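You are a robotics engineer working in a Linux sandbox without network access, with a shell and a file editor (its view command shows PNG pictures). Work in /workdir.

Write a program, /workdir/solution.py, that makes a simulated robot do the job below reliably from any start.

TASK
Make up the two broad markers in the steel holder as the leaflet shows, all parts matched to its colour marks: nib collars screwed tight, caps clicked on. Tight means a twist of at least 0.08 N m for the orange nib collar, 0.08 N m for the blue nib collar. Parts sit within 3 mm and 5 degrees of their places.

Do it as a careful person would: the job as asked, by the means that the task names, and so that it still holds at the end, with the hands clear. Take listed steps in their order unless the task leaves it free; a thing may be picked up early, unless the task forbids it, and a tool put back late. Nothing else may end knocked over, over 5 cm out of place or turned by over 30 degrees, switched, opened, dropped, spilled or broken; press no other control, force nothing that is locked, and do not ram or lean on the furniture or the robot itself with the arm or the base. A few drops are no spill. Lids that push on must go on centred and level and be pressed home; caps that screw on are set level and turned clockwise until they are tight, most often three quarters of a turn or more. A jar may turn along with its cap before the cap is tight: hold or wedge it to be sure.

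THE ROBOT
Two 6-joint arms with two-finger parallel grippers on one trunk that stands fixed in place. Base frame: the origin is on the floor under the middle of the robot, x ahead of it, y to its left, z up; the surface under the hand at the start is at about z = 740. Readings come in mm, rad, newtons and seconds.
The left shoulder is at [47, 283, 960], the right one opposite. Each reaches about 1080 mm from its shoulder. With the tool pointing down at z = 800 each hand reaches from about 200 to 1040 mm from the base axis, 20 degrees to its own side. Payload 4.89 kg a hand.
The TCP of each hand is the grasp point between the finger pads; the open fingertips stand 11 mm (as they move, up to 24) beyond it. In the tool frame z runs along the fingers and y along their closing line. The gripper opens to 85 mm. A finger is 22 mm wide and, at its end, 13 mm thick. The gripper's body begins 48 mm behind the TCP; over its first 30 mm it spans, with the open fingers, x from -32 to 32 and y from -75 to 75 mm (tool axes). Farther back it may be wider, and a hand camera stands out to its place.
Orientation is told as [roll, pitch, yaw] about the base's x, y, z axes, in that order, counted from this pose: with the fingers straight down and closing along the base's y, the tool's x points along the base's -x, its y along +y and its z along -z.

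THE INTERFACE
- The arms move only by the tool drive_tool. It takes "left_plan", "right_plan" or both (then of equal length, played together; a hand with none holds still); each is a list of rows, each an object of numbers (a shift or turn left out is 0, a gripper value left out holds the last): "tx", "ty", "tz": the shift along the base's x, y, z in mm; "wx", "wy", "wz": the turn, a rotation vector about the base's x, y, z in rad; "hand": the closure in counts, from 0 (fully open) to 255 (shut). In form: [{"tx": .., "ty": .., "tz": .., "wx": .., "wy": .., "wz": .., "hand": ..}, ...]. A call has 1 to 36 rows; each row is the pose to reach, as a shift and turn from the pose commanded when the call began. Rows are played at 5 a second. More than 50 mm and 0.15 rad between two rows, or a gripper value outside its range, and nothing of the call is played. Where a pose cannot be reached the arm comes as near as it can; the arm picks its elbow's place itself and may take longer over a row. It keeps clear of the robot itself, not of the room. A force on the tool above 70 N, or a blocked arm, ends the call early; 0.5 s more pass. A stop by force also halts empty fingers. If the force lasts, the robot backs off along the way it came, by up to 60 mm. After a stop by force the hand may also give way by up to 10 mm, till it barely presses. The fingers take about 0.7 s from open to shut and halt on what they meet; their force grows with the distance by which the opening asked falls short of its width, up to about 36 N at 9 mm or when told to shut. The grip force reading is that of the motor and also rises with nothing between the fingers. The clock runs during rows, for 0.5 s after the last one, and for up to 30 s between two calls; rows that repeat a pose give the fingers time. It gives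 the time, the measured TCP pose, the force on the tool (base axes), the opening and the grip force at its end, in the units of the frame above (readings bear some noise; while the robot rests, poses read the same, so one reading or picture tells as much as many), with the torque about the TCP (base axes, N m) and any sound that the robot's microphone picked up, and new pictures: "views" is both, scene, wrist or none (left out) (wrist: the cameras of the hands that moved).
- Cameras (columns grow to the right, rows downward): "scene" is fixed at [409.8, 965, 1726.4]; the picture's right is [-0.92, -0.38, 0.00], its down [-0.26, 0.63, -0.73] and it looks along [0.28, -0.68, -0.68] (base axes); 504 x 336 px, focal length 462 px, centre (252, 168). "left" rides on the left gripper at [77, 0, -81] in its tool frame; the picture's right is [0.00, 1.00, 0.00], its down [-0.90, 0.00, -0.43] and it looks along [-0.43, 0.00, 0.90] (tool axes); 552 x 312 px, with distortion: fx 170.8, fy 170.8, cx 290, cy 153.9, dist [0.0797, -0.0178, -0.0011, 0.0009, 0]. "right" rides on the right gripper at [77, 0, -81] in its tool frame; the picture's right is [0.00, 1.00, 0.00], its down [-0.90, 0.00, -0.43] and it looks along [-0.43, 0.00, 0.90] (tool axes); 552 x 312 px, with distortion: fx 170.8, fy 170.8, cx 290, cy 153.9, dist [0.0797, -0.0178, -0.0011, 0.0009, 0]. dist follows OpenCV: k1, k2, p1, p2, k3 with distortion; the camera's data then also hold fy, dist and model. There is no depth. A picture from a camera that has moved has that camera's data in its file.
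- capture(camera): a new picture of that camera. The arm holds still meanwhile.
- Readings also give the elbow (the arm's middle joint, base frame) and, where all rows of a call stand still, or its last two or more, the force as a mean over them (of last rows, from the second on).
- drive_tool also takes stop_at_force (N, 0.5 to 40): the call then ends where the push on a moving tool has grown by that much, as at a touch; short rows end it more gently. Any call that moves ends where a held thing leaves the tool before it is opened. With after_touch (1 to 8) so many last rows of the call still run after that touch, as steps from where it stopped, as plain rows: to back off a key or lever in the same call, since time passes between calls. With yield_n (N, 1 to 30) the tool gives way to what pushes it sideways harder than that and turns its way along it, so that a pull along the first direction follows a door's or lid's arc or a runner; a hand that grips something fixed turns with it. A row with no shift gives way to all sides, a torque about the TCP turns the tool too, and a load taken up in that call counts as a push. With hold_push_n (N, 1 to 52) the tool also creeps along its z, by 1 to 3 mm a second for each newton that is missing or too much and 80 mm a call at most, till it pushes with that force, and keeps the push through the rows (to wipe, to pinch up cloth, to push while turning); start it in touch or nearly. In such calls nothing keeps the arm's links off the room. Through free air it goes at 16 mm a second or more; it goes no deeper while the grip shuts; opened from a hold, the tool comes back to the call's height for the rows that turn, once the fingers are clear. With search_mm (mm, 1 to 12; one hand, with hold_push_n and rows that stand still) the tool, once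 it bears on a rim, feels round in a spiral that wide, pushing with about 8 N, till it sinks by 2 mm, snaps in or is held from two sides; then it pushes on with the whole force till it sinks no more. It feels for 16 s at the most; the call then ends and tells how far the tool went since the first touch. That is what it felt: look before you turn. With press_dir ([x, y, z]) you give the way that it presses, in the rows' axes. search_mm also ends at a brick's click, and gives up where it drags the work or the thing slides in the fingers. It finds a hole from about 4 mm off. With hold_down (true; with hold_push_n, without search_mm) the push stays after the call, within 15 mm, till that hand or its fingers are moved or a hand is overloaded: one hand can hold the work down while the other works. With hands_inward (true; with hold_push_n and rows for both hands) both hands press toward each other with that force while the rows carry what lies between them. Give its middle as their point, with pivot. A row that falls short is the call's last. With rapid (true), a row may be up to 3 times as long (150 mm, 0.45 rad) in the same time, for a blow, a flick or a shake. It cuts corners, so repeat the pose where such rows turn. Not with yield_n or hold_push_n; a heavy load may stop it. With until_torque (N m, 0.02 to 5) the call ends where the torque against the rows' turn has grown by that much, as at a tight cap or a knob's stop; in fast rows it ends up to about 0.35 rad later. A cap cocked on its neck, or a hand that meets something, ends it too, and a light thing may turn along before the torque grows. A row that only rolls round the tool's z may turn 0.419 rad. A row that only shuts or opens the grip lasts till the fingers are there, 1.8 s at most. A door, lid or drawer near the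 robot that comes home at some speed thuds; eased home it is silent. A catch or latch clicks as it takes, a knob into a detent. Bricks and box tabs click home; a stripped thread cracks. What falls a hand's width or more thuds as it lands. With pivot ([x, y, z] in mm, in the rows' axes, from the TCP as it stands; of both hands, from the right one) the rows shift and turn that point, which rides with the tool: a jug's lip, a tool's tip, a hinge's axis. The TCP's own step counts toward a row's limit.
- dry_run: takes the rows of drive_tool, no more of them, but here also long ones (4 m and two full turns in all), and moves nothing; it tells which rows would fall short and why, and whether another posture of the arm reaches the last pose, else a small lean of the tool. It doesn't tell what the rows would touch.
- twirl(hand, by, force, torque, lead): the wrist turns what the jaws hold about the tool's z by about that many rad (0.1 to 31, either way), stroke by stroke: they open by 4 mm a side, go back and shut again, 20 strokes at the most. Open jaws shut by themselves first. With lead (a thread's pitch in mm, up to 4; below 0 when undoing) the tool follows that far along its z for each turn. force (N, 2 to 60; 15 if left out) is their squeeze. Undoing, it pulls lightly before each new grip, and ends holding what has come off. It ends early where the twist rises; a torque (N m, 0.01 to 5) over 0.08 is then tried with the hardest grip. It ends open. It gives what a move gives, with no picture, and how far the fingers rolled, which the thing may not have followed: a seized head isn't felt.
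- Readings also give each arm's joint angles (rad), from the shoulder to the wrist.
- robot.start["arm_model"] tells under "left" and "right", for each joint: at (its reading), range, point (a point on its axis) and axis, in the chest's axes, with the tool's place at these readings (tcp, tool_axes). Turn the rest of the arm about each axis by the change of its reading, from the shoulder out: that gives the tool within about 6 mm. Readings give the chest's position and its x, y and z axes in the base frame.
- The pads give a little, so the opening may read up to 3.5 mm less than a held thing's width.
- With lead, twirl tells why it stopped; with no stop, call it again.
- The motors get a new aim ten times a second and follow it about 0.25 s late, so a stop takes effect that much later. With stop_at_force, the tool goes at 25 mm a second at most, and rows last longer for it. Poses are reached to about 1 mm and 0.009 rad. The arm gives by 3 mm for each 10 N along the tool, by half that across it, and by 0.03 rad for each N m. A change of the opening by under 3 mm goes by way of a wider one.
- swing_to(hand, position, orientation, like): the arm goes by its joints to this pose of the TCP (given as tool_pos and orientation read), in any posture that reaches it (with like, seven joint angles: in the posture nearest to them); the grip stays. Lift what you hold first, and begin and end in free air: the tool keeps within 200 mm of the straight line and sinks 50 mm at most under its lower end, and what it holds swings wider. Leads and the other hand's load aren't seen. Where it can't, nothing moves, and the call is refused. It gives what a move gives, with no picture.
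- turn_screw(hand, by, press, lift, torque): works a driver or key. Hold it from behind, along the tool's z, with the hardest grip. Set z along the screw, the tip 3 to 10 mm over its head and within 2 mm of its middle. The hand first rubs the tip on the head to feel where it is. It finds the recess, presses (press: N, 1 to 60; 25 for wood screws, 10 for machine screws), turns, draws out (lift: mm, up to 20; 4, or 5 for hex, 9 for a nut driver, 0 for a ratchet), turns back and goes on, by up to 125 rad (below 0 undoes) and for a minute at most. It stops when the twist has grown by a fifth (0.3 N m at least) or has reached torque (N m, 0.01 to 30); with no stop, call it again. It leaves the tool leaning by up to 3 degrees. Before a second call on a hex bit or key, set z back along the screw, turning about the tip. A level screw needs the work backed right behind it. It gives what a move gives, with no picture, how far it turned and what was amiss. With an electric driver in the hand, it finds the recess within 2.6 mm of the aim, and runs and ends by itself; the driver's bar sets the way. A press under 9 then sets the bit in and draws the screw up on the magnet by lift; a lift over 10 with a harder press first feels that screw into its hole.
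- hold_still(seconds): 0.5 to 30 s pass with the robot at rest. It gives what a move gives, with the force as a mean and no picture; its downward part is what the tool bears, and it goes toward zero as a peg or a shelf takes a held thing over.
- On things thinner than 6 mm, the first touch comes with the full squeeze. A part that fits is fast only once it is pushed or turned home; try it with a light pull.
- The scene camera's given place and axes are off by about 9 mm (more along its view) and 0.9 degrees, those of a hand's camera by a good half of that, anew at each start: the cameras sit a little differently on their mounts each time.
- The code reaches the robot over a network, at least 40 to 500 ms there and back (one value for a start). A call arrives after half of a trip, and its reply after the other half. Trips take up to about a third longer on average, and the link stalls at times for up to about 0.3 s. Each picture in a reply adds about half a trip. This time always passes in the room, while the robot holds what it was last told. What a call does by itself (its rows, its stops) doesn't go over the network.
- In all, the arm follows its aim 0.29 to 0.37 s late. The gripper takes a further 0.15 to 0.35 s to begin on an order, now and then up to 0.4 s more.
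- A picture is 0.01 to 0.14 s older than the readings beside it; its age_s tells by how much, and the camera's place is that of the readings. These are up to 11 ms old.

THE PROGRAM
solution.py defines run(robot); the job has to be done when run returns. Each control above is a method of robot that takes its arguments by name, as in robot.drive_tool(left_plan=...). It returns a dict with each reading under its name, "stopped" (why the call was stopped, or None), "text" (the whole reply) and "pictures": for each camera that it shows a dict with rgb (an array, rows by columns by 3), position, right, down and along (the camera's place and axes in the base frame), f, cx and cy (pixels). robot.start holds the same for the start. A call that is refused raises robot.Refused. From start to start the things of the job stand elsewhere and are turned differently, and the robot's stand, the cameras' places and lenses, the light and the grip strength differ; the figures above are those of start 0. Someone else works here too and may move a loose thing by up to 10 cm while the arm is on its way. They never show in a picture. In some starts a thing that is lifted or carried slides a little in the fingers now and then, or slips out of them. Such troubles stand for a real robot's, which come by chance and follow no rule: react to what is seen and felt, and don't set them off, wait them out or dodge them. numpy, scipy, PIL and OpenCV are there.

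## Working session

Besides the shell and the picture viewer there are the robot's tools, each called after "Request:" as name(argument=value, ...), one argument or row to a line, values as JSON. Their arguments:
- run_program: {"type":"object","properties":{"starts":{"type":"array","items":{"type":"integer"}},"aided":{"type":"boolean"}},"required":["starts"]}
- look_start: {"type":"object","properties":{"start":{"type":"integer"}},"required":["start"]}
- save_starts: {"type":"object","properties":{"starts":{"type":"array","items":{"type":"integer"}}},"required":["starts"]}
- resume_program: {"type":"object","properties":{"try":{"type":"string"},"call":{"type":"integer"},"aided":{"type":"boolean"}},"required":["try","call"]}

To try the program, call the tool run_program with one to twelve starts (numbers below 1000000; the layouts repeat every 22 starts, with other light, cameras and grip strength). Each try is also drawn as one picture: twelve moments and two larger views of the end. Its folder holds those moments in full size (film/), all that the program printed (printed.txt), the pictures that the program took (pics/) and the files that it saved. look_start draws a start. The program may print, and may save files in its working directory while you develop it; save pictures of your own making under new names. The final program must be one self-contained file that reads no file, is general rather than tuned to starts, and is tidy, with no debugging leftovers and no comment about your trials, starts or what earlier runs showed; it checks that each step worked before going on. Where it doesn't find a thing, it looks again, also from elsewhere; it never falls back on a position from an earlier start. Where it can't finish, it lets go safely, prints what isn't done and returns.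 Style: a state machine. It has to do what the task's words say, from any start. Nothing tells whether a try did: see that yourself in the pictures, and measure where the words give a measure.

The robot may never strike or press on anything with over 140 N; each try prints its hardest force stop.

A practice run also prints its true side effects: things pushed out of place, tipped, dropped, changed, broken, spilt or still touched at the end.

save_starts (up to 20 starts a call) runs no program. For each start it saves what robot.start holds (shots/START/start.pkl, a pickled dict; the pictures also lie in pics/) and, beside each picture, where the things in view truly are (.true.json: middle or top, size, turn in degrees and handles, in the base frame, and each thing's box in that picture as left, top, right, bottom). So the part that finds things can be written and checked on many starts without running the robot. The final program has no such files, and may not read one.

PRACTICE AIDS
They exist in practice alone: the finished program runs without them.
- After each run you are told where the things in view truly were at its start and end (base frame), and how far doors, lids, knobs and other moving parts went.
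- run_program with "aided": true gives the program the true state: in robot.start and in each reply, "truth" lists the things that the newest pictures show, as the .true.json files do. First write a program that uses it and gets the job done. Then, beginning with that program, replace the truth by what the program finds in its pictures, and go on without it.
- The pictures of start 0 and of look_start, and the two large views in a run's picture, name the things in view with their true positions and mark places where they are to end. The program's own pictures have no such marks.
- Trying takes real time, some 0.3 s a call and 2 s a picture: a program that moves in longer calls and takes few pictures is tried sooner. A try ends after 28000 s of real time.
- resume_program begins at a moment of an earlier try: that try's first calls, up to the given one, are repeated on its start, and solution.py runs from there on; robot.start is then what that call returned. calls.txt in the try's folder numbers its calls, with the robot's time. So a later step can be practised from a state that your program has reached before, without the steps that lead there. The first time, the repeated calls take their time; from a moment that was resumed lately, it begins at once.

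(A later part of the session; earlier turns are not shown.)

Request:
run_program(
  starts=[175,176,177,178,179,180,181,182,183,184,185,186],
)

```text
start 175: the program ran to its end; ended at 800 s after 255 calls; force stops 0; side effects: none; picture: runs/039_start175/film.png
truly, at the start (base frame, mm): orange marker barrel middle [717.0, -183.0, 793.0], turned -166.0 degrees; orange ink cartridge middle [841.0, -57.0, 798.0], turned -90.0 degrees; blue marker barrel middle [923.0, 55.0, 785.0], turned 19.0 degrees; blue ink cartridge middle [841.0, 7.0, 798.0], turned -90.0 degrees; orange nib collar middle [695.0, 186.0, 775.0], turned -115.0 degrees; orange broad marker cap middle [922.0, -79.0, 758.0], turned 25.0 degrees; blue nib collar middle [646.0, -84.0, 775.0], turned 176.0 degrees; blue broad marker cap middle [809.0, 180.0, 766.0], turned 53.0 degrees; steel marker holder middle [726.0, -25.0, 766.0], turned -90.0 degrees; marker project board middle [766.0, -25.0, 757.0], turned -90.0 degrees
truly, at the end (base frame, mm): orange marker barrel middle [726.0, 14.0, 801.0], turned 179.0 degrees; blue marker barrel middle [726.0, -66.0, 801.0], turned -2.0 degrees; orange nib collar middle [726.0, 14.0, 863.0], turned -106.0 degrees; orange broad marker cap middle [726.0, 14.0, 879.0], turned 11.0 degrees; blue nib collar middle [726.0, -66.0, 863.0], turned 151.0 degrees; blue broad marker cap middle [726.0, -66.0, 879.0], turned 57.0 degrees
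both markers are made up
clock 800 calls 255 pics 63 cpu 79

start 176: the program ran to its end; ended at 833 s after 243 calls; force stops 0; side effects: none; picture: runs/039_start176/film.png
truly, at the start (base frame, mm): orange marker barrel middle [719.0, -227.0, 756.0], turned 170.0 degrees; orange ink cartridge middle [841.0, 43.0, 798.0], turned -90.0 degrees; blue marker barrel middle [781.0, -117.0, 793.0], turned -15.0 degrees; blue ink cartridge middle [841.0, 107.0, 798.0], turned -90.0 degrees; orange nib collar middle [664.0, 360.0, 767.0], turned 64.0 degrees; orange broad marker cap middle [795.0, 115.0, 766.0], turned 117.0 degrees; blue nib collar middle [918.0, -33.0, 767.0], turned -174.0 degrees; blue broad marker cap middle [612.0, 207.0, 758.0], turned 75.0 degrees; steel marker holder middle [726.0, 75.0, 766.0], turned -90.0 degrees; marker project board middle [766.0, 75.0, 757.0], turned -90.0 degrees
truly, at the end (base frame, mm): orange marker barrel middle [727.0, 115.0, 801.0], turned -91.0 degrees; blue marker barrel middle [726.0, 35.0, 801.0], turned 88.0 degrees; orange nib collar middle [727.0, 115.0, 863.0], turned 59.0 degrees; orange broad marker cap middle [727.0, 115.0, 879.0], turned -73.0 degrees; blue nib collar middle [726.0, 35.0, 863.0], turned -178.0 degrees; blue broad marker cap middle [726.0, 35.0, 879.0], turned 75.0 degrees
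the blue cap has slid in the fingers
both markers are made up
clock 833 calls 243 pics 63 cpu 82

start 177: the program ran to its end; ended at 860 s after 247 calls; force stops 0; side effects: none; picture: runs/039_start177/film.png
truly, at the start (base frame, mm): orange marker barrel middle [652.0, -44.0, 793.0], turned 0.0 degrees; orange ink cartridge middle [841.0, 93.0, 798.0], turned -90.0 degrees; blue marker barrel middle [887.0, 337.0, 793.0], turned 94.0 degrees; blue ink cartridge middle [841.0, 157.0, 798.0], turned -90.0 degrees; orange nib collar middle [871.0, 281.0, 775.0], turned 173.0 degrees; orange broad marker cap middle [732.0, -173.0, 758.0], turned 99.0 degrees; blue nib collar middle [935.0, 45.0, 767.0], turned -144.0 degrees; blue broad marker cap middle [925.0, 135.0, 758.0], turned 153.0 degrees; steel marker holder middle [726.0, 125.0, 766.0], turned -90.0 degrees; marker project board middle [766.0, 125.0, 757.0], turned -90.0 degrees
truly, at the end (base frame, mm): orange marker barrel middle [726.0, 164.0, 801.0], turned -1.0 degrees; blue marker barrel middle [726.0, 84.0, 801.0], turned 89.0 degrees; orange nib collar middle [726.0, 164.0, 863.0], turned -172.0 degrees; orange broad marker cap middle [726.0, 164.0, 879.0], turned 137.0 degrees; blue nib collar middle [726.0, 84.0, 863.0], turned -131.0 degrees; blue broad marker cap middle [726.0, 84.0, 879.0], turned 165.0 degrees
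the orange collar is no longer where it was
both markers are made up
clock 859 calls 247 pics 66 cpu 76

start 178: the program ran to its end; ended at 1087 s after 336 calls; force stops 0; side effects: none; picture: runs/039_start178/film.png
truly, at the start (base frame, mm): orange marker barrel middle [741.0, -319.0, 785.0], turned -94.0 degrees; orange ink cartridge middle [841.0, -57.0, 798.0], turned -90.0 degrees; blue marker barrel middle [684.0, 163.0, 793.0], turned -105.0 degrees; blue ink cartridge middle [841.0, 7.0, 798.0], turned -90.0 degrees; orange nib collar middle [750.0, 137.0, 775.0], turned -179.0 degrees; orange broad marker cap middle [600.0, -83.0, 754.0], turned 84.0 degrees; blue nib collar middle [787.0, -39.0, 775.0], turned -173.0 degrees; blue broad marker cap middle [885.0, 172.0, 766.0], turned 172.0 degrees; steel marker holder middle [726.0, -25.0, 766.0], turned -90.0 degrees; marker project board middle [766.0, -25.0, 757.0], turned -90.0 degrees
truly, at the end (base frame, mm): orange marker barrel middle [726.0, 15.0, 801.0], turned -91.0 degrees; blue marker barrel middle [726.0, -66.0, 801.0], turned 180.0 degrees; orange nib collar middle [726.0, 15.0, 863.0], turned -166.0 degrees; orange broad marker cap middle [726.0, 15.0, 879.0], turned -134.0 degrees; blue nib collar middle [726.0, -66.0, 863.0], turned -177.0 degrees; blue broad marker cap middle [726.0, -66.0, 879.0], turned 172.0 degrees
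the orange cap has slid in the fingers
lower: the orange cap stopped 17 mm too high
lower: the orange cap stopped 17 mm too high
the orange cap has slid in the fingers
lower: the orange cap stopped 32 mm too high
lower: the orange cap stopped 31 mm too high
transfer: the orange cap left the fingers
both markers are made up
clock 1087 calls 336 pics 76 cpu 91

start 179: the program ran to its end; ended at 943 s after 308 calls; force stops 0; side effects: none; picture: runs/039_start179/film.png
truly, at the start (base frame, mm): orange marker barrel middle [786.0, -152.0, 793.0], turned 30.0 degrees; orange ink cartridge middle [841.0, -57.0, 798.0], turned -90.0 degrees; blue marker barrel middle [955.0, 112.0, 756.0], turned -173.0 degrees; blue ink cartridge middle [841.0, 7.0, 798.0], turned -90.0 degrees; orange nib collar middle [642.0, 78.0, 775.0], turned 94.0 degrees; orange broad marker cap middle [931.0, -76.0, 758.0], turned -58.0 degrees; blue nib collar middle [667.0, -236.0, 775.0], turned 68.0 degrees; blue broad marker cap middle [916.0, -199.0, 755.0], turned 90.0 degrees; steel marker holder middle [726.0, -25.0, 766.0], turned -90.0 degrees; marker project board middle [766.0, -25.0, 757.0], turned -90.0 degrees
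truly, at the end (base frame, mm): orange marker barrel middle [726.0, 14.0, 801.0], turned -1.0 degrees; blue marker barrel middle [726.0, -67.0, 801.0], turned 0.0 degrees; orange nib collar middle [726.0, 14.0, 863.0], turned 119.0 degrees; orange broad marker cap middle [726.0, 14.0, 879.0], turned -75.0 degrees; blue nib collar middle [726.0, -67.0, 863.0], turned 57.0 degrees; blue broad marker cap middle [726.0, -67.0, 879.0], turned 50.0 degrees
both markers are made up
clock 943 calls 308 pics 69 cpu 93

start 180: the program ran to its end; ended at 834 s after 265 calls; force stops 0; side effects: none; picture: runs/039_start180/film.png
truly, at the start (base frame, mm): orange marker barrel middle [757.0, -241.0, 756.0], turned 178.0 degrees; orange ink cartridge middle [891.0, 43.0, 798.0], turned -90.0 degrees; blue marker barrel middle [835.0, 211.0, 793.0], turned -156.0 degrees; blue ink cartridge middle [891.0, 107.0, 798.0], turned -90.0 degrees; orange nib collar middle [711.0, 361.0, 755.0], turned -7.0 degrees; orange broad marker cap middle [925.0, -45.0, 766.0], turned 165.0 degrees; blue nib collar middle [932.0, 137.0, 775.0], turned 179.0 degrees; blue broad marker cap middle [694.0, 152.0, 766.0], turned 66.0 degrees; steel marker holder middle [776.0, 75.0, 766.0], turned -90.0 degrees
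truly, at the end (base frame, mm): orange marker barrel middle [776.0, 115.0, 801.0], turned -92.0 degrees; blue marker barrel middle [775.0, 35.0, 801.0], turned 88.0 degrees; orange nib collar middle [776.0, 115.0, 863.0], turned -132.0 degrees; orange broad marker cap middle [776.0, 115.0, 879.0], turned 151.0 degrees; blue nib collar middle [775.0, 35.0, 863.0], turned -178.0 degrees; blue broad marker cap middle [775.0, 35.0, 879.0], turned 36.0 degrees
the orange barrel has slid in the fingers
both markers are made up
clock 834 calls 265 pics 63 cpu 80

start 181: the program ran to its end; ended at 795 s after 235 calls; force stops 0; side effects: none; picture: runs/039_start181/film.png
truly, at the start (base frame, mm): orange marker barrel middle [673.0, 272.0, 793.0], turned -39.0 degrees; orange ink cartridge middle [841.0, 93.0, 798.0], turned -90.0 degrees; blue marker barrel middle [749.0, 386.0, 785.0], turned 56.0 degrees; blue ink cartridge middle [841.0, 157.0, 798.0], turned -90.0 degrees; orange nib collar middle [608.0, 63.0, 767.0], turned -34.0 degrees; orange broad marker cap middle [756.0, -78.0, 766.0], turned -34.0 degrees; blue nib collar middle [647.0, 4.0, 775.0], turned -61.0 degrees; blue broad marker cap middle [637.0, 153.0, 766.0], turned 107.0 degrees; steel marker holder middle [726.0, 125.0, 766.0], turned -90.0 degrees
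truly, at the end (base frame, mm): orange marker barrel middle [726.0, 164.0, 801.0], turned -1.0 degrees; blue marker barrel middle [725.0, 85.0, 801.0], turned 1.0 degrees; orange nib collar middle [726.0, 164.0, 863.0], turned -17.0 degrees; orange broad marker cap middle [726.0, 164.0, 879.0], turned -1.0 degrees; blue nib collar middle [725.0, 85.0, 863.0], turned -42.0 degrees; blue broad marker cap middle [725.0, 85.0, 879.0], turned 156.0 degrees
both markers are made up
clock 794 calls 235 pics 63 cpu 75

start 182: the program ran to its end; ended at 854 s after 277 calls; force stops 0; side effects: none; picture: runs/039_start182/film.png
truly, at the start (base frame, mm): orange marker barrel middle [920.0, -127.0, 785.0], turned -42.0 degrees; orange ink cartridge middle [841.0, -57.0, 798.0], turned -90.0 degrees; blue marker barrel middle [852.0, -176.0, 793.0], turned 125.0 degrees; blue ink cartridge middle [841.0, 7.0, 798.0], turned -90.0 degrees; orange nib collar middle [839.0, 61.0, 775.0], turned -39.0 degrees; orange broad marker cap middle [672.0, -153.0, 766.0], turned -128.0 degrees; blue nib collar middle [931.0, -27.0, 767.0], turned -29.0 degrees; blue broad marker cap middle [614.0, -160.0, 758.0], turned -42.0 degrees; steel marker holder middle [726.0, -25.0, 766.0], turned -90.0 degrees; marker project board middle [766.0, -25.0, 757.0], turned -90.0 degrees
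truly, at the end (base frame, mm): orange marker barrel middle [726.0, 15.0, 801.0], turned -90.0 degrees; blue marker barrel middle [725.0, -65.0, 801.0], turned 179.0 degrees; orange nib collar middle [726.0, 15.0, 863.0], turned 30.0 degrees; orange broad marker cap middle [726.0, 15.0, 879.0], turned -104.0 degrees; blue nib collar middle [725.0, -65.0, 863.0], turned -53.0 degrees; blue broad marker cap middle [725.0, -65.0, 879.0], turned -46.0 degrees
both markers are made up
clock 854 calls 277 pics 63 cpu 82

start 183: the program ran to its end; ended at 880 s after 286 calls; force stops 0; side effects: none; picture: runs/039_start183/film.png
truly, at the start (base frame, mm): orange marker barrel middle [854.0, -348.0, 785.0], turned -33.0 degrees; orange ink cartridge middle [891.0, -107.0, 798.0], turned -90.0 degrees; blue marker barrel middle [657.0, 116.0, 785.0], turned -155.0 degrees; blue ink cartridge middle [891.0, -43.0, 798.0], turned -90.0 degrees; orange nib collar middle [796.0, 86.0, 775.0], turned 89.0 degrees; orange broad marker cap middle [886.0, 3.0, 766.0], turned -30.0 degrees; blue nib collar middle [1009.0, -225.0, 753.0], turned -98.0 degrees; blue broad marker cap middle [857.0, 177.0, 755.0], turned 178.0 degrees; steel marker holder middle [776.0, -75.0, 766.0], turned -90.0 degrees
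truly, at the end (base frame, mm): orange marker barrel middle [777.0, -36.0, 801.0], turned 0.0 degrees; blue marker barrel middle [775.0, -116.0, 801.0], turned -91.0 degrees; orange nib collar middle [777.0, -36.0, 863.0], turned 103.0 degrees; orange broad marker cap middle [777.0, -36.0, 879.0], turned 56.0 degrees; blue nib collar middle [775.0, -116.0, 863.0], turned -81.0 degrees; blue broad marker cap middle [775.0, -116.0, 879.0], turned 15.0 degrees
the blue cap has slid in the fingers
both markers are made up
clock 880 calls 286 pics 66 cpu 91

start 184: the program ran to its end; ended at 814 s after 234 calls; force stops 0; side effects: none; picture: runs/039_start184/film.png
truly, at the start (base frame, mm): orange marker barrel middle [849.0, -53.0, 793.0], turned 149.0 degrees; orange ink cartridge middle [841.0, 43.0, 798.0], turned -90.0 degrees; blue marker barrel middle [764.0, 363.0, 756.0], turned 164.0 degrees; blue ink cartridge middle [841.0, 107.0, 798.0], turned -90.0 degrees; orange nib collar middle [692.0, 363.0, 755.0], turned -4.0 degrees; orange broad marker cap middle [944.0, 50.0, 758.0], turned -155.0 degrees; blue nib collar middle [662.0, 132.0, 775.0], turned -101.0 degrees; blue broad marker cap middle [930.0, -31.0, 758.0], turned 148.0 degrees; steel marker holder middle [726.0, 75.0, 766.0], turned -90.0 degrees; marker project board middle [766.0, 75.0, 757.0], turned -90.0 degrees
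truly, at the end (base frame, mm): orange marker barrel middle [727.0, 115.0, 801.0], turned 89.0 degrees; blue marker barrel middle [726.0, 35.0, 801.0], turned 88.0 degrees; orange nib collar middle [727.0, 115.0, 863.0], turned -25.0 degrees; orange broad marker cap middle [727.0, 115.0, 879.0], turned -132.0 degrees; blue nib collar middle [726.0, 35.0, 863.0], turned -93.0 degrees; blue broad marker cap middle [726.0, 35.0, 879.0], turned 127.0 degrees
both markers are made up
clock 814 calls 234 pics 63 cpu 89

start 185: the program ran to its end; ended at 959 s after 297 calls; force stops 0; side effects: none; picture: runs/039_start185/film.png
truly, at the start (base frame, mm): orange marker barrel middle [647.0, -89.0, 793.0], turned -164.0 degrees; orange ink cartridge middle [841.0, -57.0, 798.0], turned -90.0 degrees; blue marker barrel middle [962.0, 78.0, 756.0], turned -171.0 degrees; blue ink cartridge middle [841.0, 7.0, 798.0], turned -90.0 degrees; orange nib collar middle [877.0, 272.0, 753.0], turned -154.0 degrees; orange broad marker cap middle [620.0, -149.0, 758.0], turned -161.0 degrees; blue nib collar middle [802.0, -303.0, 767.0], turned -150.0 degrees; blue broad marker cap middle [783.0, 299.0, 758.0], turned 135.0 degrees; steel marker holder middle [726.0, -25.0, 766.0], turned -90.0 degrees; marker project board middle [766.0, -25.0, 757.0], turned -90.0 degrees
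truly, at the end (base frame, mm): orange marker barrel middle [726.0, 15.0, 801.0], turned 180.0 degrees; blue marker barrel middle [725.0, -65.0, 801.0], turned 89.0 degrees; orange nib collar middle [726.0, 15.0, 863.0], turned 104.0 degrees; orange broad marker cap middle [726.0, 15.0, 879.0], turned -165.0 degrees; blue nib collar middle [725.0, -65.0, 863.0], turned -153.0 degrees; blue broad marker cap middle [725.0, -65.0, 879.0], turned 131.0 degrees
transfer: the blue barrel left the fingers
the blue barrel is no longer where it was
both markers are made up
clock 959 calls 297 pics 72 cpu 107

start 186: the program ran to its end; ended at 846 s after 274 calls; force stops 0; side effects: none; picture: runs/039_start186/film.png
truly, at the start (base frame, mm): orange marker barrel middle [654.0, 171.0, 793.0], turned -75.0 degrees; orange ink cartridge middle [841.0, -57.0, 798.0], turned -90.0 degrees; blue marker barrel middle [825.0, 267.0, 785.0], turned -175.0 degrees; blue ink cartridge middle [841.0, 7.0, 798.0], turned -90.0 degrees; orange nib collar middle [877.0, 6.0, 775.0], turned -174.0 degrees; orange broad marker cap middle [823.0, 60.0, 766.0], turned 78.0 degrees; blue nib collar middle [761.0, -313.0, 767.0], turned 112.0 degrees; blue broad marker cap middle [618.0, -6.0, 762.0], turned -128.0 degrees; steel marker holder middle [726.0, -25.0, 766.0], turned -90.0 degrees
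truly, at the end (base frame, mm): orange marker barrel middle [726.0, 15.0, 801.0], turned -90.0 degrees; blue marker barrel middle [725.0, -65.0, 801.0], turned 89.0 degrees; orange nib collar middle [726.0, 15.0, 863.0], turned -180.0 degrees; orange broad marker cap middle [726.0, 15.0, 879.0], turned 121.0 degrees; blue nib collar middle [725.0, -65.0, 863.0], turned 107.0 degrees; blue broad marker cap middle [725.0, -65.0, 879.0], turned -136.0 degrees
the orange barrel has slid in the fingers
the blue barrel has slid in the fingers
both markers are made up
clock 846 calls 274 pics 63 cpu 83
```

```bash
cd /workdir && cp tmp/sol_033.py solution.py; awk '/EXAMINE orange cap|APPROACH orange cap/{f=1} f' runs/039_start178/log.txt | grep -v "best_fit\|aim-pose\|presence\|drive . 3  " | cut -c1-175 | head -135
```

```text
[655s cpu 66] EXAMINE orange cap
    #193 drive r 13  [567.3 -69.8 818.9] f [-0.2 -0.2  0. ] gap 44.1  
    #194 drive r 1 {'views': 'wrist'} [567.4 -69.8 819. ] f [-0.8 -0.1  0.1] gap 44.1  pic 52
      .refine orange cap 0.96 [600.2 -83.2 755.8]
      .open_end 0.23
      .open_end 0.23
[660s cpu 66] CHOOSE orange cap
      .adopt left cost 4.6 take[lean 30 az -6 yaw -6 z 773] leave[lean 60 az -120 yaw 60 z 894] SEAT
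[660s cpu 68] APPROACH orange cap
    #195 drive r 2  [567.4 -70.  825.1] f [-0.6 -0.8  0.2] gap 44.1  
    #196 drive r 16  [ 518.2 -469.7 1009.9] f [-0.1 -1.  -0.3] gap 44.1  
    #197 drive l 19  [549.4 -78.4 836.2] f [ 0.1 -0.9  0.4] gap 44.1  
    #198 drive l 1 {'views': 'wrist'} [549.4 -78.3 836.3] f [ 0.1 -0.6 -0.2] gap 44.1  pic 53
      .refine orange cap 0.88 [600.1 -83.3 755.8]
    #199 drive l 6  [584.2 -82.6 807. ] f [-0.5 -0.4  0.2] gap 44.1  
    #200 drive l 1 {'views': 'wrist'} [584.2 -82.6 807.1] f [-0.3  0.2 -0.2] gap 44.1  pic 54
      .refine orange cap 0.93 [600.1 -83.3 755.8]
      .open_end 0.23
[676s cpu 69] GRASP orange cap
    #201 drive l 1  [585.4 -82.1 805.4] f [-0.6  0.4 -0.4] gap 44.1  
    #202 drive l 8 {'stop_a': 5} [585.5 -81.4 773.6] f [ 0.1  0.5 -0.3] gap 44.1  
    #203 drive l 1  [585.4 -81.5 773.7] f [-0.5 -0.6 -0.4] gap 29.9  
[682s cpu 69] TRANSFER orange cap
    #204 drive l 5 {'stop_a': 8} [585.4 -81.4 803.5] f [-0.5  0.7 -0.6] gap 29.9  
    #205 drive l 35 {'stop_a': 8} [689.  230.4 813.3] f [-0.6  0.1  0.3] gap 29.5  
    #206 drive l 35 {'stop_a': 8} [738.2 108.3 833.2] f [ 0.5 -0.4 -1.1] gap 29.5  
    #207 drive l 11 {'stop_a': 8} [755.1  63.4 949.5] f [ 0.1 -0.4 -0.2] gap 29.5  
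    #208 drive l 1 {'views': 'wrist'} [755.1  63.4 949.6] f [-0.7  0.   0.7] gap 29.5  pic 55
      .see_grip 0.47 middle [-4.6 -0.2 23.5] pitch 59.9
      .see_grip 0.52 middle [-4.7 -0.1 23.7] pitch 59.9
      .see_grip 0.61 middle [-4.2 -0.4 23.7] pitch 57.7
      .see_grip 0.85 middle [-0.8 -0.4 23.5] pitch 44.0
      .update_grip 9.3 grip [-0.8 -0.4 23.5]
>>> the orange cap has slid in the fingers
      .adopt left cost 1.2 take[lean 28 az 59 yaw -121 z 958] leave[lean 44 az -135 yaw 45 z 897] SEAT
      .track_holder False [726.1 -25.6 784.7  -0.4]
      .track_barrel False [725.9  14.  757.4]
[721s cpu 72] LOWER orange cap
    #209 drive l 11 {'stop_a': 8} [737.   25.8 952.6] f [-0.8  1.  -0.9] gap 29.5  
    #210 drive l 6 {'stop_a': 4} [735.8  25.6 931.7] f [-0.8  0.3  0.3] gap 29.5  
    #211 drive l 1  [736.8  26.2 930.8] f [-0.6  0.5  0.2] gap 29.5  
    #212 drive l 1  [736.7  26.  931. ] f [0.  1.3 0.2] gap 29.5  
    #213 drive l 1  [738.   25.6 931.1] f [ 0.  -0.3  0.1] gap 29.5  
    #214 drive l 18 {'stop_a': 4} [738.7  24.9 928.7] f [-0.8 -0.7  1.1] gap 29.5 stopped in row 4 (left hand): touch 
    #215 drive l 5 {'hold_p': 10, 'search': 4} [737.6  24.7 913.7] f [0.5 0.5 1.7] gap 29.5 the left went: [-1.1, -0.4, -14.5] | stopped in row 5 (left hand): it sank and bear
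    #216 drive l 10 {'stop_a': 4} [737.6  24.7 913.1] f [0.6 0.  0.3] gap 29.5 stopped in row 3 (left hand): touch 
>>> lower: the orange cap stopped 17 mm too high
[738s cpu 73] RECOVER orange cap
[738s cpu 73] TRANSFER orange cap
    #217 drive l 5 {'stop_a': 8} [737.7  24.2 947.3] f [ 0.2 -0.7  0. ] gap 29.5  
    #218 drive l 5 {'stop_a': 8} [766.6  54.7 952.1] f [-0.6  0.1 -0.7] gap 29.5  
    #219 drive l 1 {'views': 'wrist'} [766.6  54.6 952.1] f [-0.2 -1.  -0.4] gap 29.5  pic 56
      .see_grip 0.70 middle [-1.2 -0.3 23.8] pitch 44.0
      .see_grip 0.70 middle [-1.2 -0.3 23.8] pitch 44.0
      .see_grip 0.83 middle [-1.4 -0.4 23.6] pitch 45.6
      .update_grip 0.5 grip [-0.8 -0.3 23.5]
      .track_holder True [726.4 -26.  784.7  -0.3]
      .track_barrel False [726.1  13.6 757.4]
[745s cpu 73] LOWER orange cap
    #220 drive l 5 {'stop_a': 8} [738.3  25.9 951.8] f [ 0.4  0.1 -1. ] gap 29.5  
    #221 drive l 6 {'stop_a': 4} [738.   25.3 930.8] f [-0.8 -0.6  0.3] gap 29.5  
    #222 drive l 18 {'stop_a': 4} [737.9  25.8 928.6] f [0.  0.3 1.6] gap 29.5 stopped in row 4 (left hand): touch 
    #223 drive l 5 {'hold_p': 10, 'search': 4} [737.9  24.9 914.1] f [-0.1 -0.5  1.1] gap 29.5 the left went: [-0.1, -0.7, -14.2] | stopped in row 5 (left hand): it sank and b
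    #224 drive l 10 {'stop_a': 4} [738.  25. 914.] f [ 0.4 -1.   1.8] gap 29.5 stopped in row 3 (left hand): touch 
>>> lower: the orange cap stopped 17 mm too high
[757s cpu 74] RECOVER orange cap
      .adopt left cost 1.2 take[lean 42 az 60 yaw -121 z 915] leave[lean 44 az -150 yaw 30 z 777] rest [743. 274. 741.] ax [0. 0. 1.]
[757s cpu 75] TRANSFER orange cap
    #225 drive l 5 {'stop_a': 8} [738.8  24.7 947. ] f [-0.7 -0.5 -0.1] gap 29.5  
    #226 drive l 32 {'stop_a': 8} [756.2 282.5 801.5] f [-0.3  0.8 -0.5] gap 29.5  
    #227 drive l 1 {'views': 'wrist'} [756.2 282.5 801.6] f [-0.2  0.2  0.4] gap 29.5  pic 57
      .see_grip 0.54 middle [-2.9 -0.4 25.3] pitch 44.0
      .see_grip 0.55 middle [-2.8 -0.4 25.2] pitch 44.0
      .see_grip 0.90 middle [ 0.2 -0.4 24.1] pitch 35.5
      .update_grip 4.4 grip [ 0.2 -0.4 24.1]
>>> the orange cap has slid in the fingers
      .adopt left cost 0.9 take[lean 44 az -150 yaw 30 z 801] leave[lean 35 az -135 yaw 45 z 899] SEAT
      .track_holder True [726.4 -26.2 784.7  -0.3]
      .track_barrel True [726.9  14.5 757.4]
[780s cpu 76] LOWER orange cap
    #228 drive l 33 {'stop_a': 8} [737.9  25.4 954. ] f [-0.4  0.  -0.4] gap 29.5  
    #229 drive l 6 {'stop_a': 4} [738.   24.8 933.2] f [0.5 0.1 0.5] gap 29.5  
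    #230 drive l 1  [736.8  25.6 932. ] f [0.  0.3 0. ] gap 29.5  
    #231 drive l 1  [738.2  25.  933.2] f [-0.1 -0.6 -0.3] gap 29.5  
    #232 drive l 1  [736.5  24.5 933.3] f [-0.4  0.  -0.6] gap 29.5  
    #233 drive l 1  [737.1  25.5 934.2] f [0.5 1.  0.8] gap 29.5  
    #234 drive l 1  [737.9  24.9 933.1] f [ 0.1 -0.3 -0.2] gap 29.5  
    #235 drive l 18 {'stop_a': 4} [737.6  23.9 931. ] f [ 0.3 -0.4  1.3] gap 29.5 stopped in row 4 (left hand): touch 
    #236 drive l 5 {'hold_p': 10, 'search': 4} [737.7  24.7 930.5] f [ 0.9 -0.8  7.3] gap 29.5 the left went: [0.1, 1.0, 0.1] 
    #240 drive l 17 {'stop_a': 4} [737.8  25.3 931. ] f [0.1 0.3 2. ] gap 29.5 stopped in row 3 (left hand): touch 
>>> lower: the orange cap stopped 32 mm too high
[831s cpu 77] RECOVER orange cap
[831s cpu 77] TRANSFER orange cap
    #241 drive l 4 {'stop_a': 8} [738.8  24.9 950.4] f [-0.1  0.  -0.1] gap 29.5  
    #242 drive l 5 {'stop_a': 8} [766.1  51.9 953.7] f [ 0.3 -0.2 -0.3] gap 29.5  
    #243 drive l 1 {'views': 'wrist'} [766.1  51.9 953.6] f [ 0.3  0.2 -0.1] gap 29.5  pic 58
      .see_grip 0.89 middle [ 0.9 -0.4 22.8] pitch 35.5
      .update_grip 1.5 grip [ 0.2 -0.4 24.1]
      .track_holder True [726.3 -25.9 784.7  -0.3]
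      .track_barrel True [726.5  14.8 757.4]
[836s cpu 77] LOWER orange cap
    #244 drive l 5 {'stop_a': 8} [738.2  25.  954.8] f [0.  0.1 0.4] gap 29.5  
    #245 drive l 6 {'stop_a': 4} [737.5  24.9 933.5] f [-0.1  0.  -0.4] gap 29.5  
    #246 drive l 1  [737.5  24.9 933.6] f [ 0.3  0.3 -1.2] gap 29.5  
    #247 drive l 1  [736.6  25.1 933.5] f [-0.8  0.1  0.2] gap 29.5  
    #248 drive l 18 {'stop_a': 4} [736.6  25.  930.6] f [ 0.4 -0.2  1.3] gap 29.5 stopped in row 4 (left hand): touch 
    #249 drive l 5 {'hold_p': 10, 'search': 4} [736.6  25.5 930.2] f [-0.3 -0.3  6.5] gap 29.5 the left went: [0.0, 0.5, 0.1] 
    #252 drive l 17 {'stop_a': 4} [736.6  25.6 930.6] f [-0.1 -0.7  0.3] gap 29.5 stopped in row 3 (left hand): touch 
>>> lower: the orange cap stopped 31 mm too high
[866s cpu 78] RECOVER orange cap
      .adopt left cost 0.9 take[lean 36 az -136 yaw 45 z 930] leave[lean 35 az 180 yaw 0 z 779] rest [758. 304. 741.] ax [0. 0. 1.]
[866s cpu 79] TRANSFER orange cap
    #253 drive l 4 {'stop_a': 8} [736.2  24.7 950.2] f [ 0.9  0.4 -0.1] gap 29.5  
    #254 drive l 35 {'stop_a': 8} [690.3 230.7 808.1] f [0.2 0.3 0.6] gap 29.5  
    #255 drive l 11 {'stop_a': 8} [772.  304.2 802.2] f [-0.2 -0.9 -0.6] gap 29.5  
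    #256 drive l 1 {'views': 'wrist'} [772.  304.2 802.2] f [ 0.2 -0.4  0.7] gap 29.5  pic 59
      .see_grip 0.89 middle [ 0.5 -0.6 23.3] pitch 35.5
      .update_grip 0.8 grip [ 0.2 -0.6 24.1]
[893s cpu 80] LOWER orange cap
    #257 drive l 3 {'stop_a': 8} [772.  304.2 802.2] f [-0.7 -0.3  0.5] gap 29.5  
    #258 drive l 6 {'stop_a': 4} [772.4 304.4 782. ] f [-0.1 -0.7  0.4] gap 29.5  
    #259 drive l 1  [772.3 304.4 783.4] f [-0.4 -0.2 -0.1] gap 29.5  
    #260 drive l 5 {'stop_a': 4} [772.5 304.5 781.1] f [-0.4  0.1  0.6] gap 29.5 stopped in row 4 (left hand): touch 
[899s cpu 80] RELEASE orange cap
    #261 drive l 1  [773.  305.7 780.9] f [ 0.6 -0.7 -0.4] gap 44.4  
[901s cpu 80] CHOOSE orange cap
[901s cpu 80] EXAMINE blue cap
    #262 drive l 5  [772.7 305.5 817.8] f [ 0.2  0.  -0.1] gap 44.4  
    #263 drive l 11  [917.  171.9 854.1] f [ 0.3 -0.3 -0.5] gap 44.4  
    #264 drive l 1 {'views': 'wrist'} [917.  171.9 854. ] f [-0.5 -0.4  0.3] gap 44.4  pic 60
      .refine blue cap 0.92 [885.4 171.6 767.2]
      .open_end 0.29
      .open_end 0.29
[906s cpu 81] CHOOSE blue cap
      .adopt left cost 1.2 take[lean 0 az 0 yaw -1 z 780] leave[lean 0 az 0 yaw -0 z 893] SEAT
```

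```bash
cd /workdir && ls && wc -l src/*.py
```

```text
base.py
build.sh
cal1.py
collect.py
data
dev_hook.py
devlib.py
drops.py
e1.py
e2.py
e3.py
e4.py
e5.py
e6.py
e7.py
ed1.py
ed10.py
ed11.py
ed12.py
ed13.py
ed14.py
ed15.py
ed16.py
ed17.py
ed18.py
ed19.py
ed2.py
ed20.py
ed3.py
ed4.py
ed40.py
ed41.py
ed42.py
ed43.py
ed5.py
ed6.py
ed7.py
ed8.py
ed9.py
edit.py
final_truth.py
fuzz.py
hs.py
ideal.py
inject.py
inject2.py
inject3.py
inject4.py
inject5.py
inject6.py
inject7.py
inject8.py
inject9.py
kin.py
lg.sh
lib.py
lib0.py
margins.py
pics
replay.py
runs
sheet.py
shots
show_truth.py
solution.py
src
src_bak_031
src_bak_ctx3
start0
stats.py
t1.py
t10.py
t11.py
t12.py
t13.py
t14.py
t15.py
t16.py
t17.py
t18.py
t19.py
t2.py
t20.py
t21.py
t22.py
t23.py
t24.py
t25.py
t26.py
t27.py
t28.py
t29.py
t3.py
t30.py
t31.py
t32.py
t33.py
t34.py
t35.py
t36.py
t37.py
t38.py
t39.py
t4.py
t40.py
t41.py
t42.py
t43.py
t44.py
t5.py
t6.py
t7.py
t8.py
t9.py
tmp
tr.py
   100 src/a_head.py
   213 src/b_shapes.py
   253 src/c_view.py
    94 src/d_fit.py
   286 src/e_scene.py
   287 src/f_arm.py
   254 src/g_plan.py
    90 src/h_crew.py
   474 src/i_job.py
  2051 total
```

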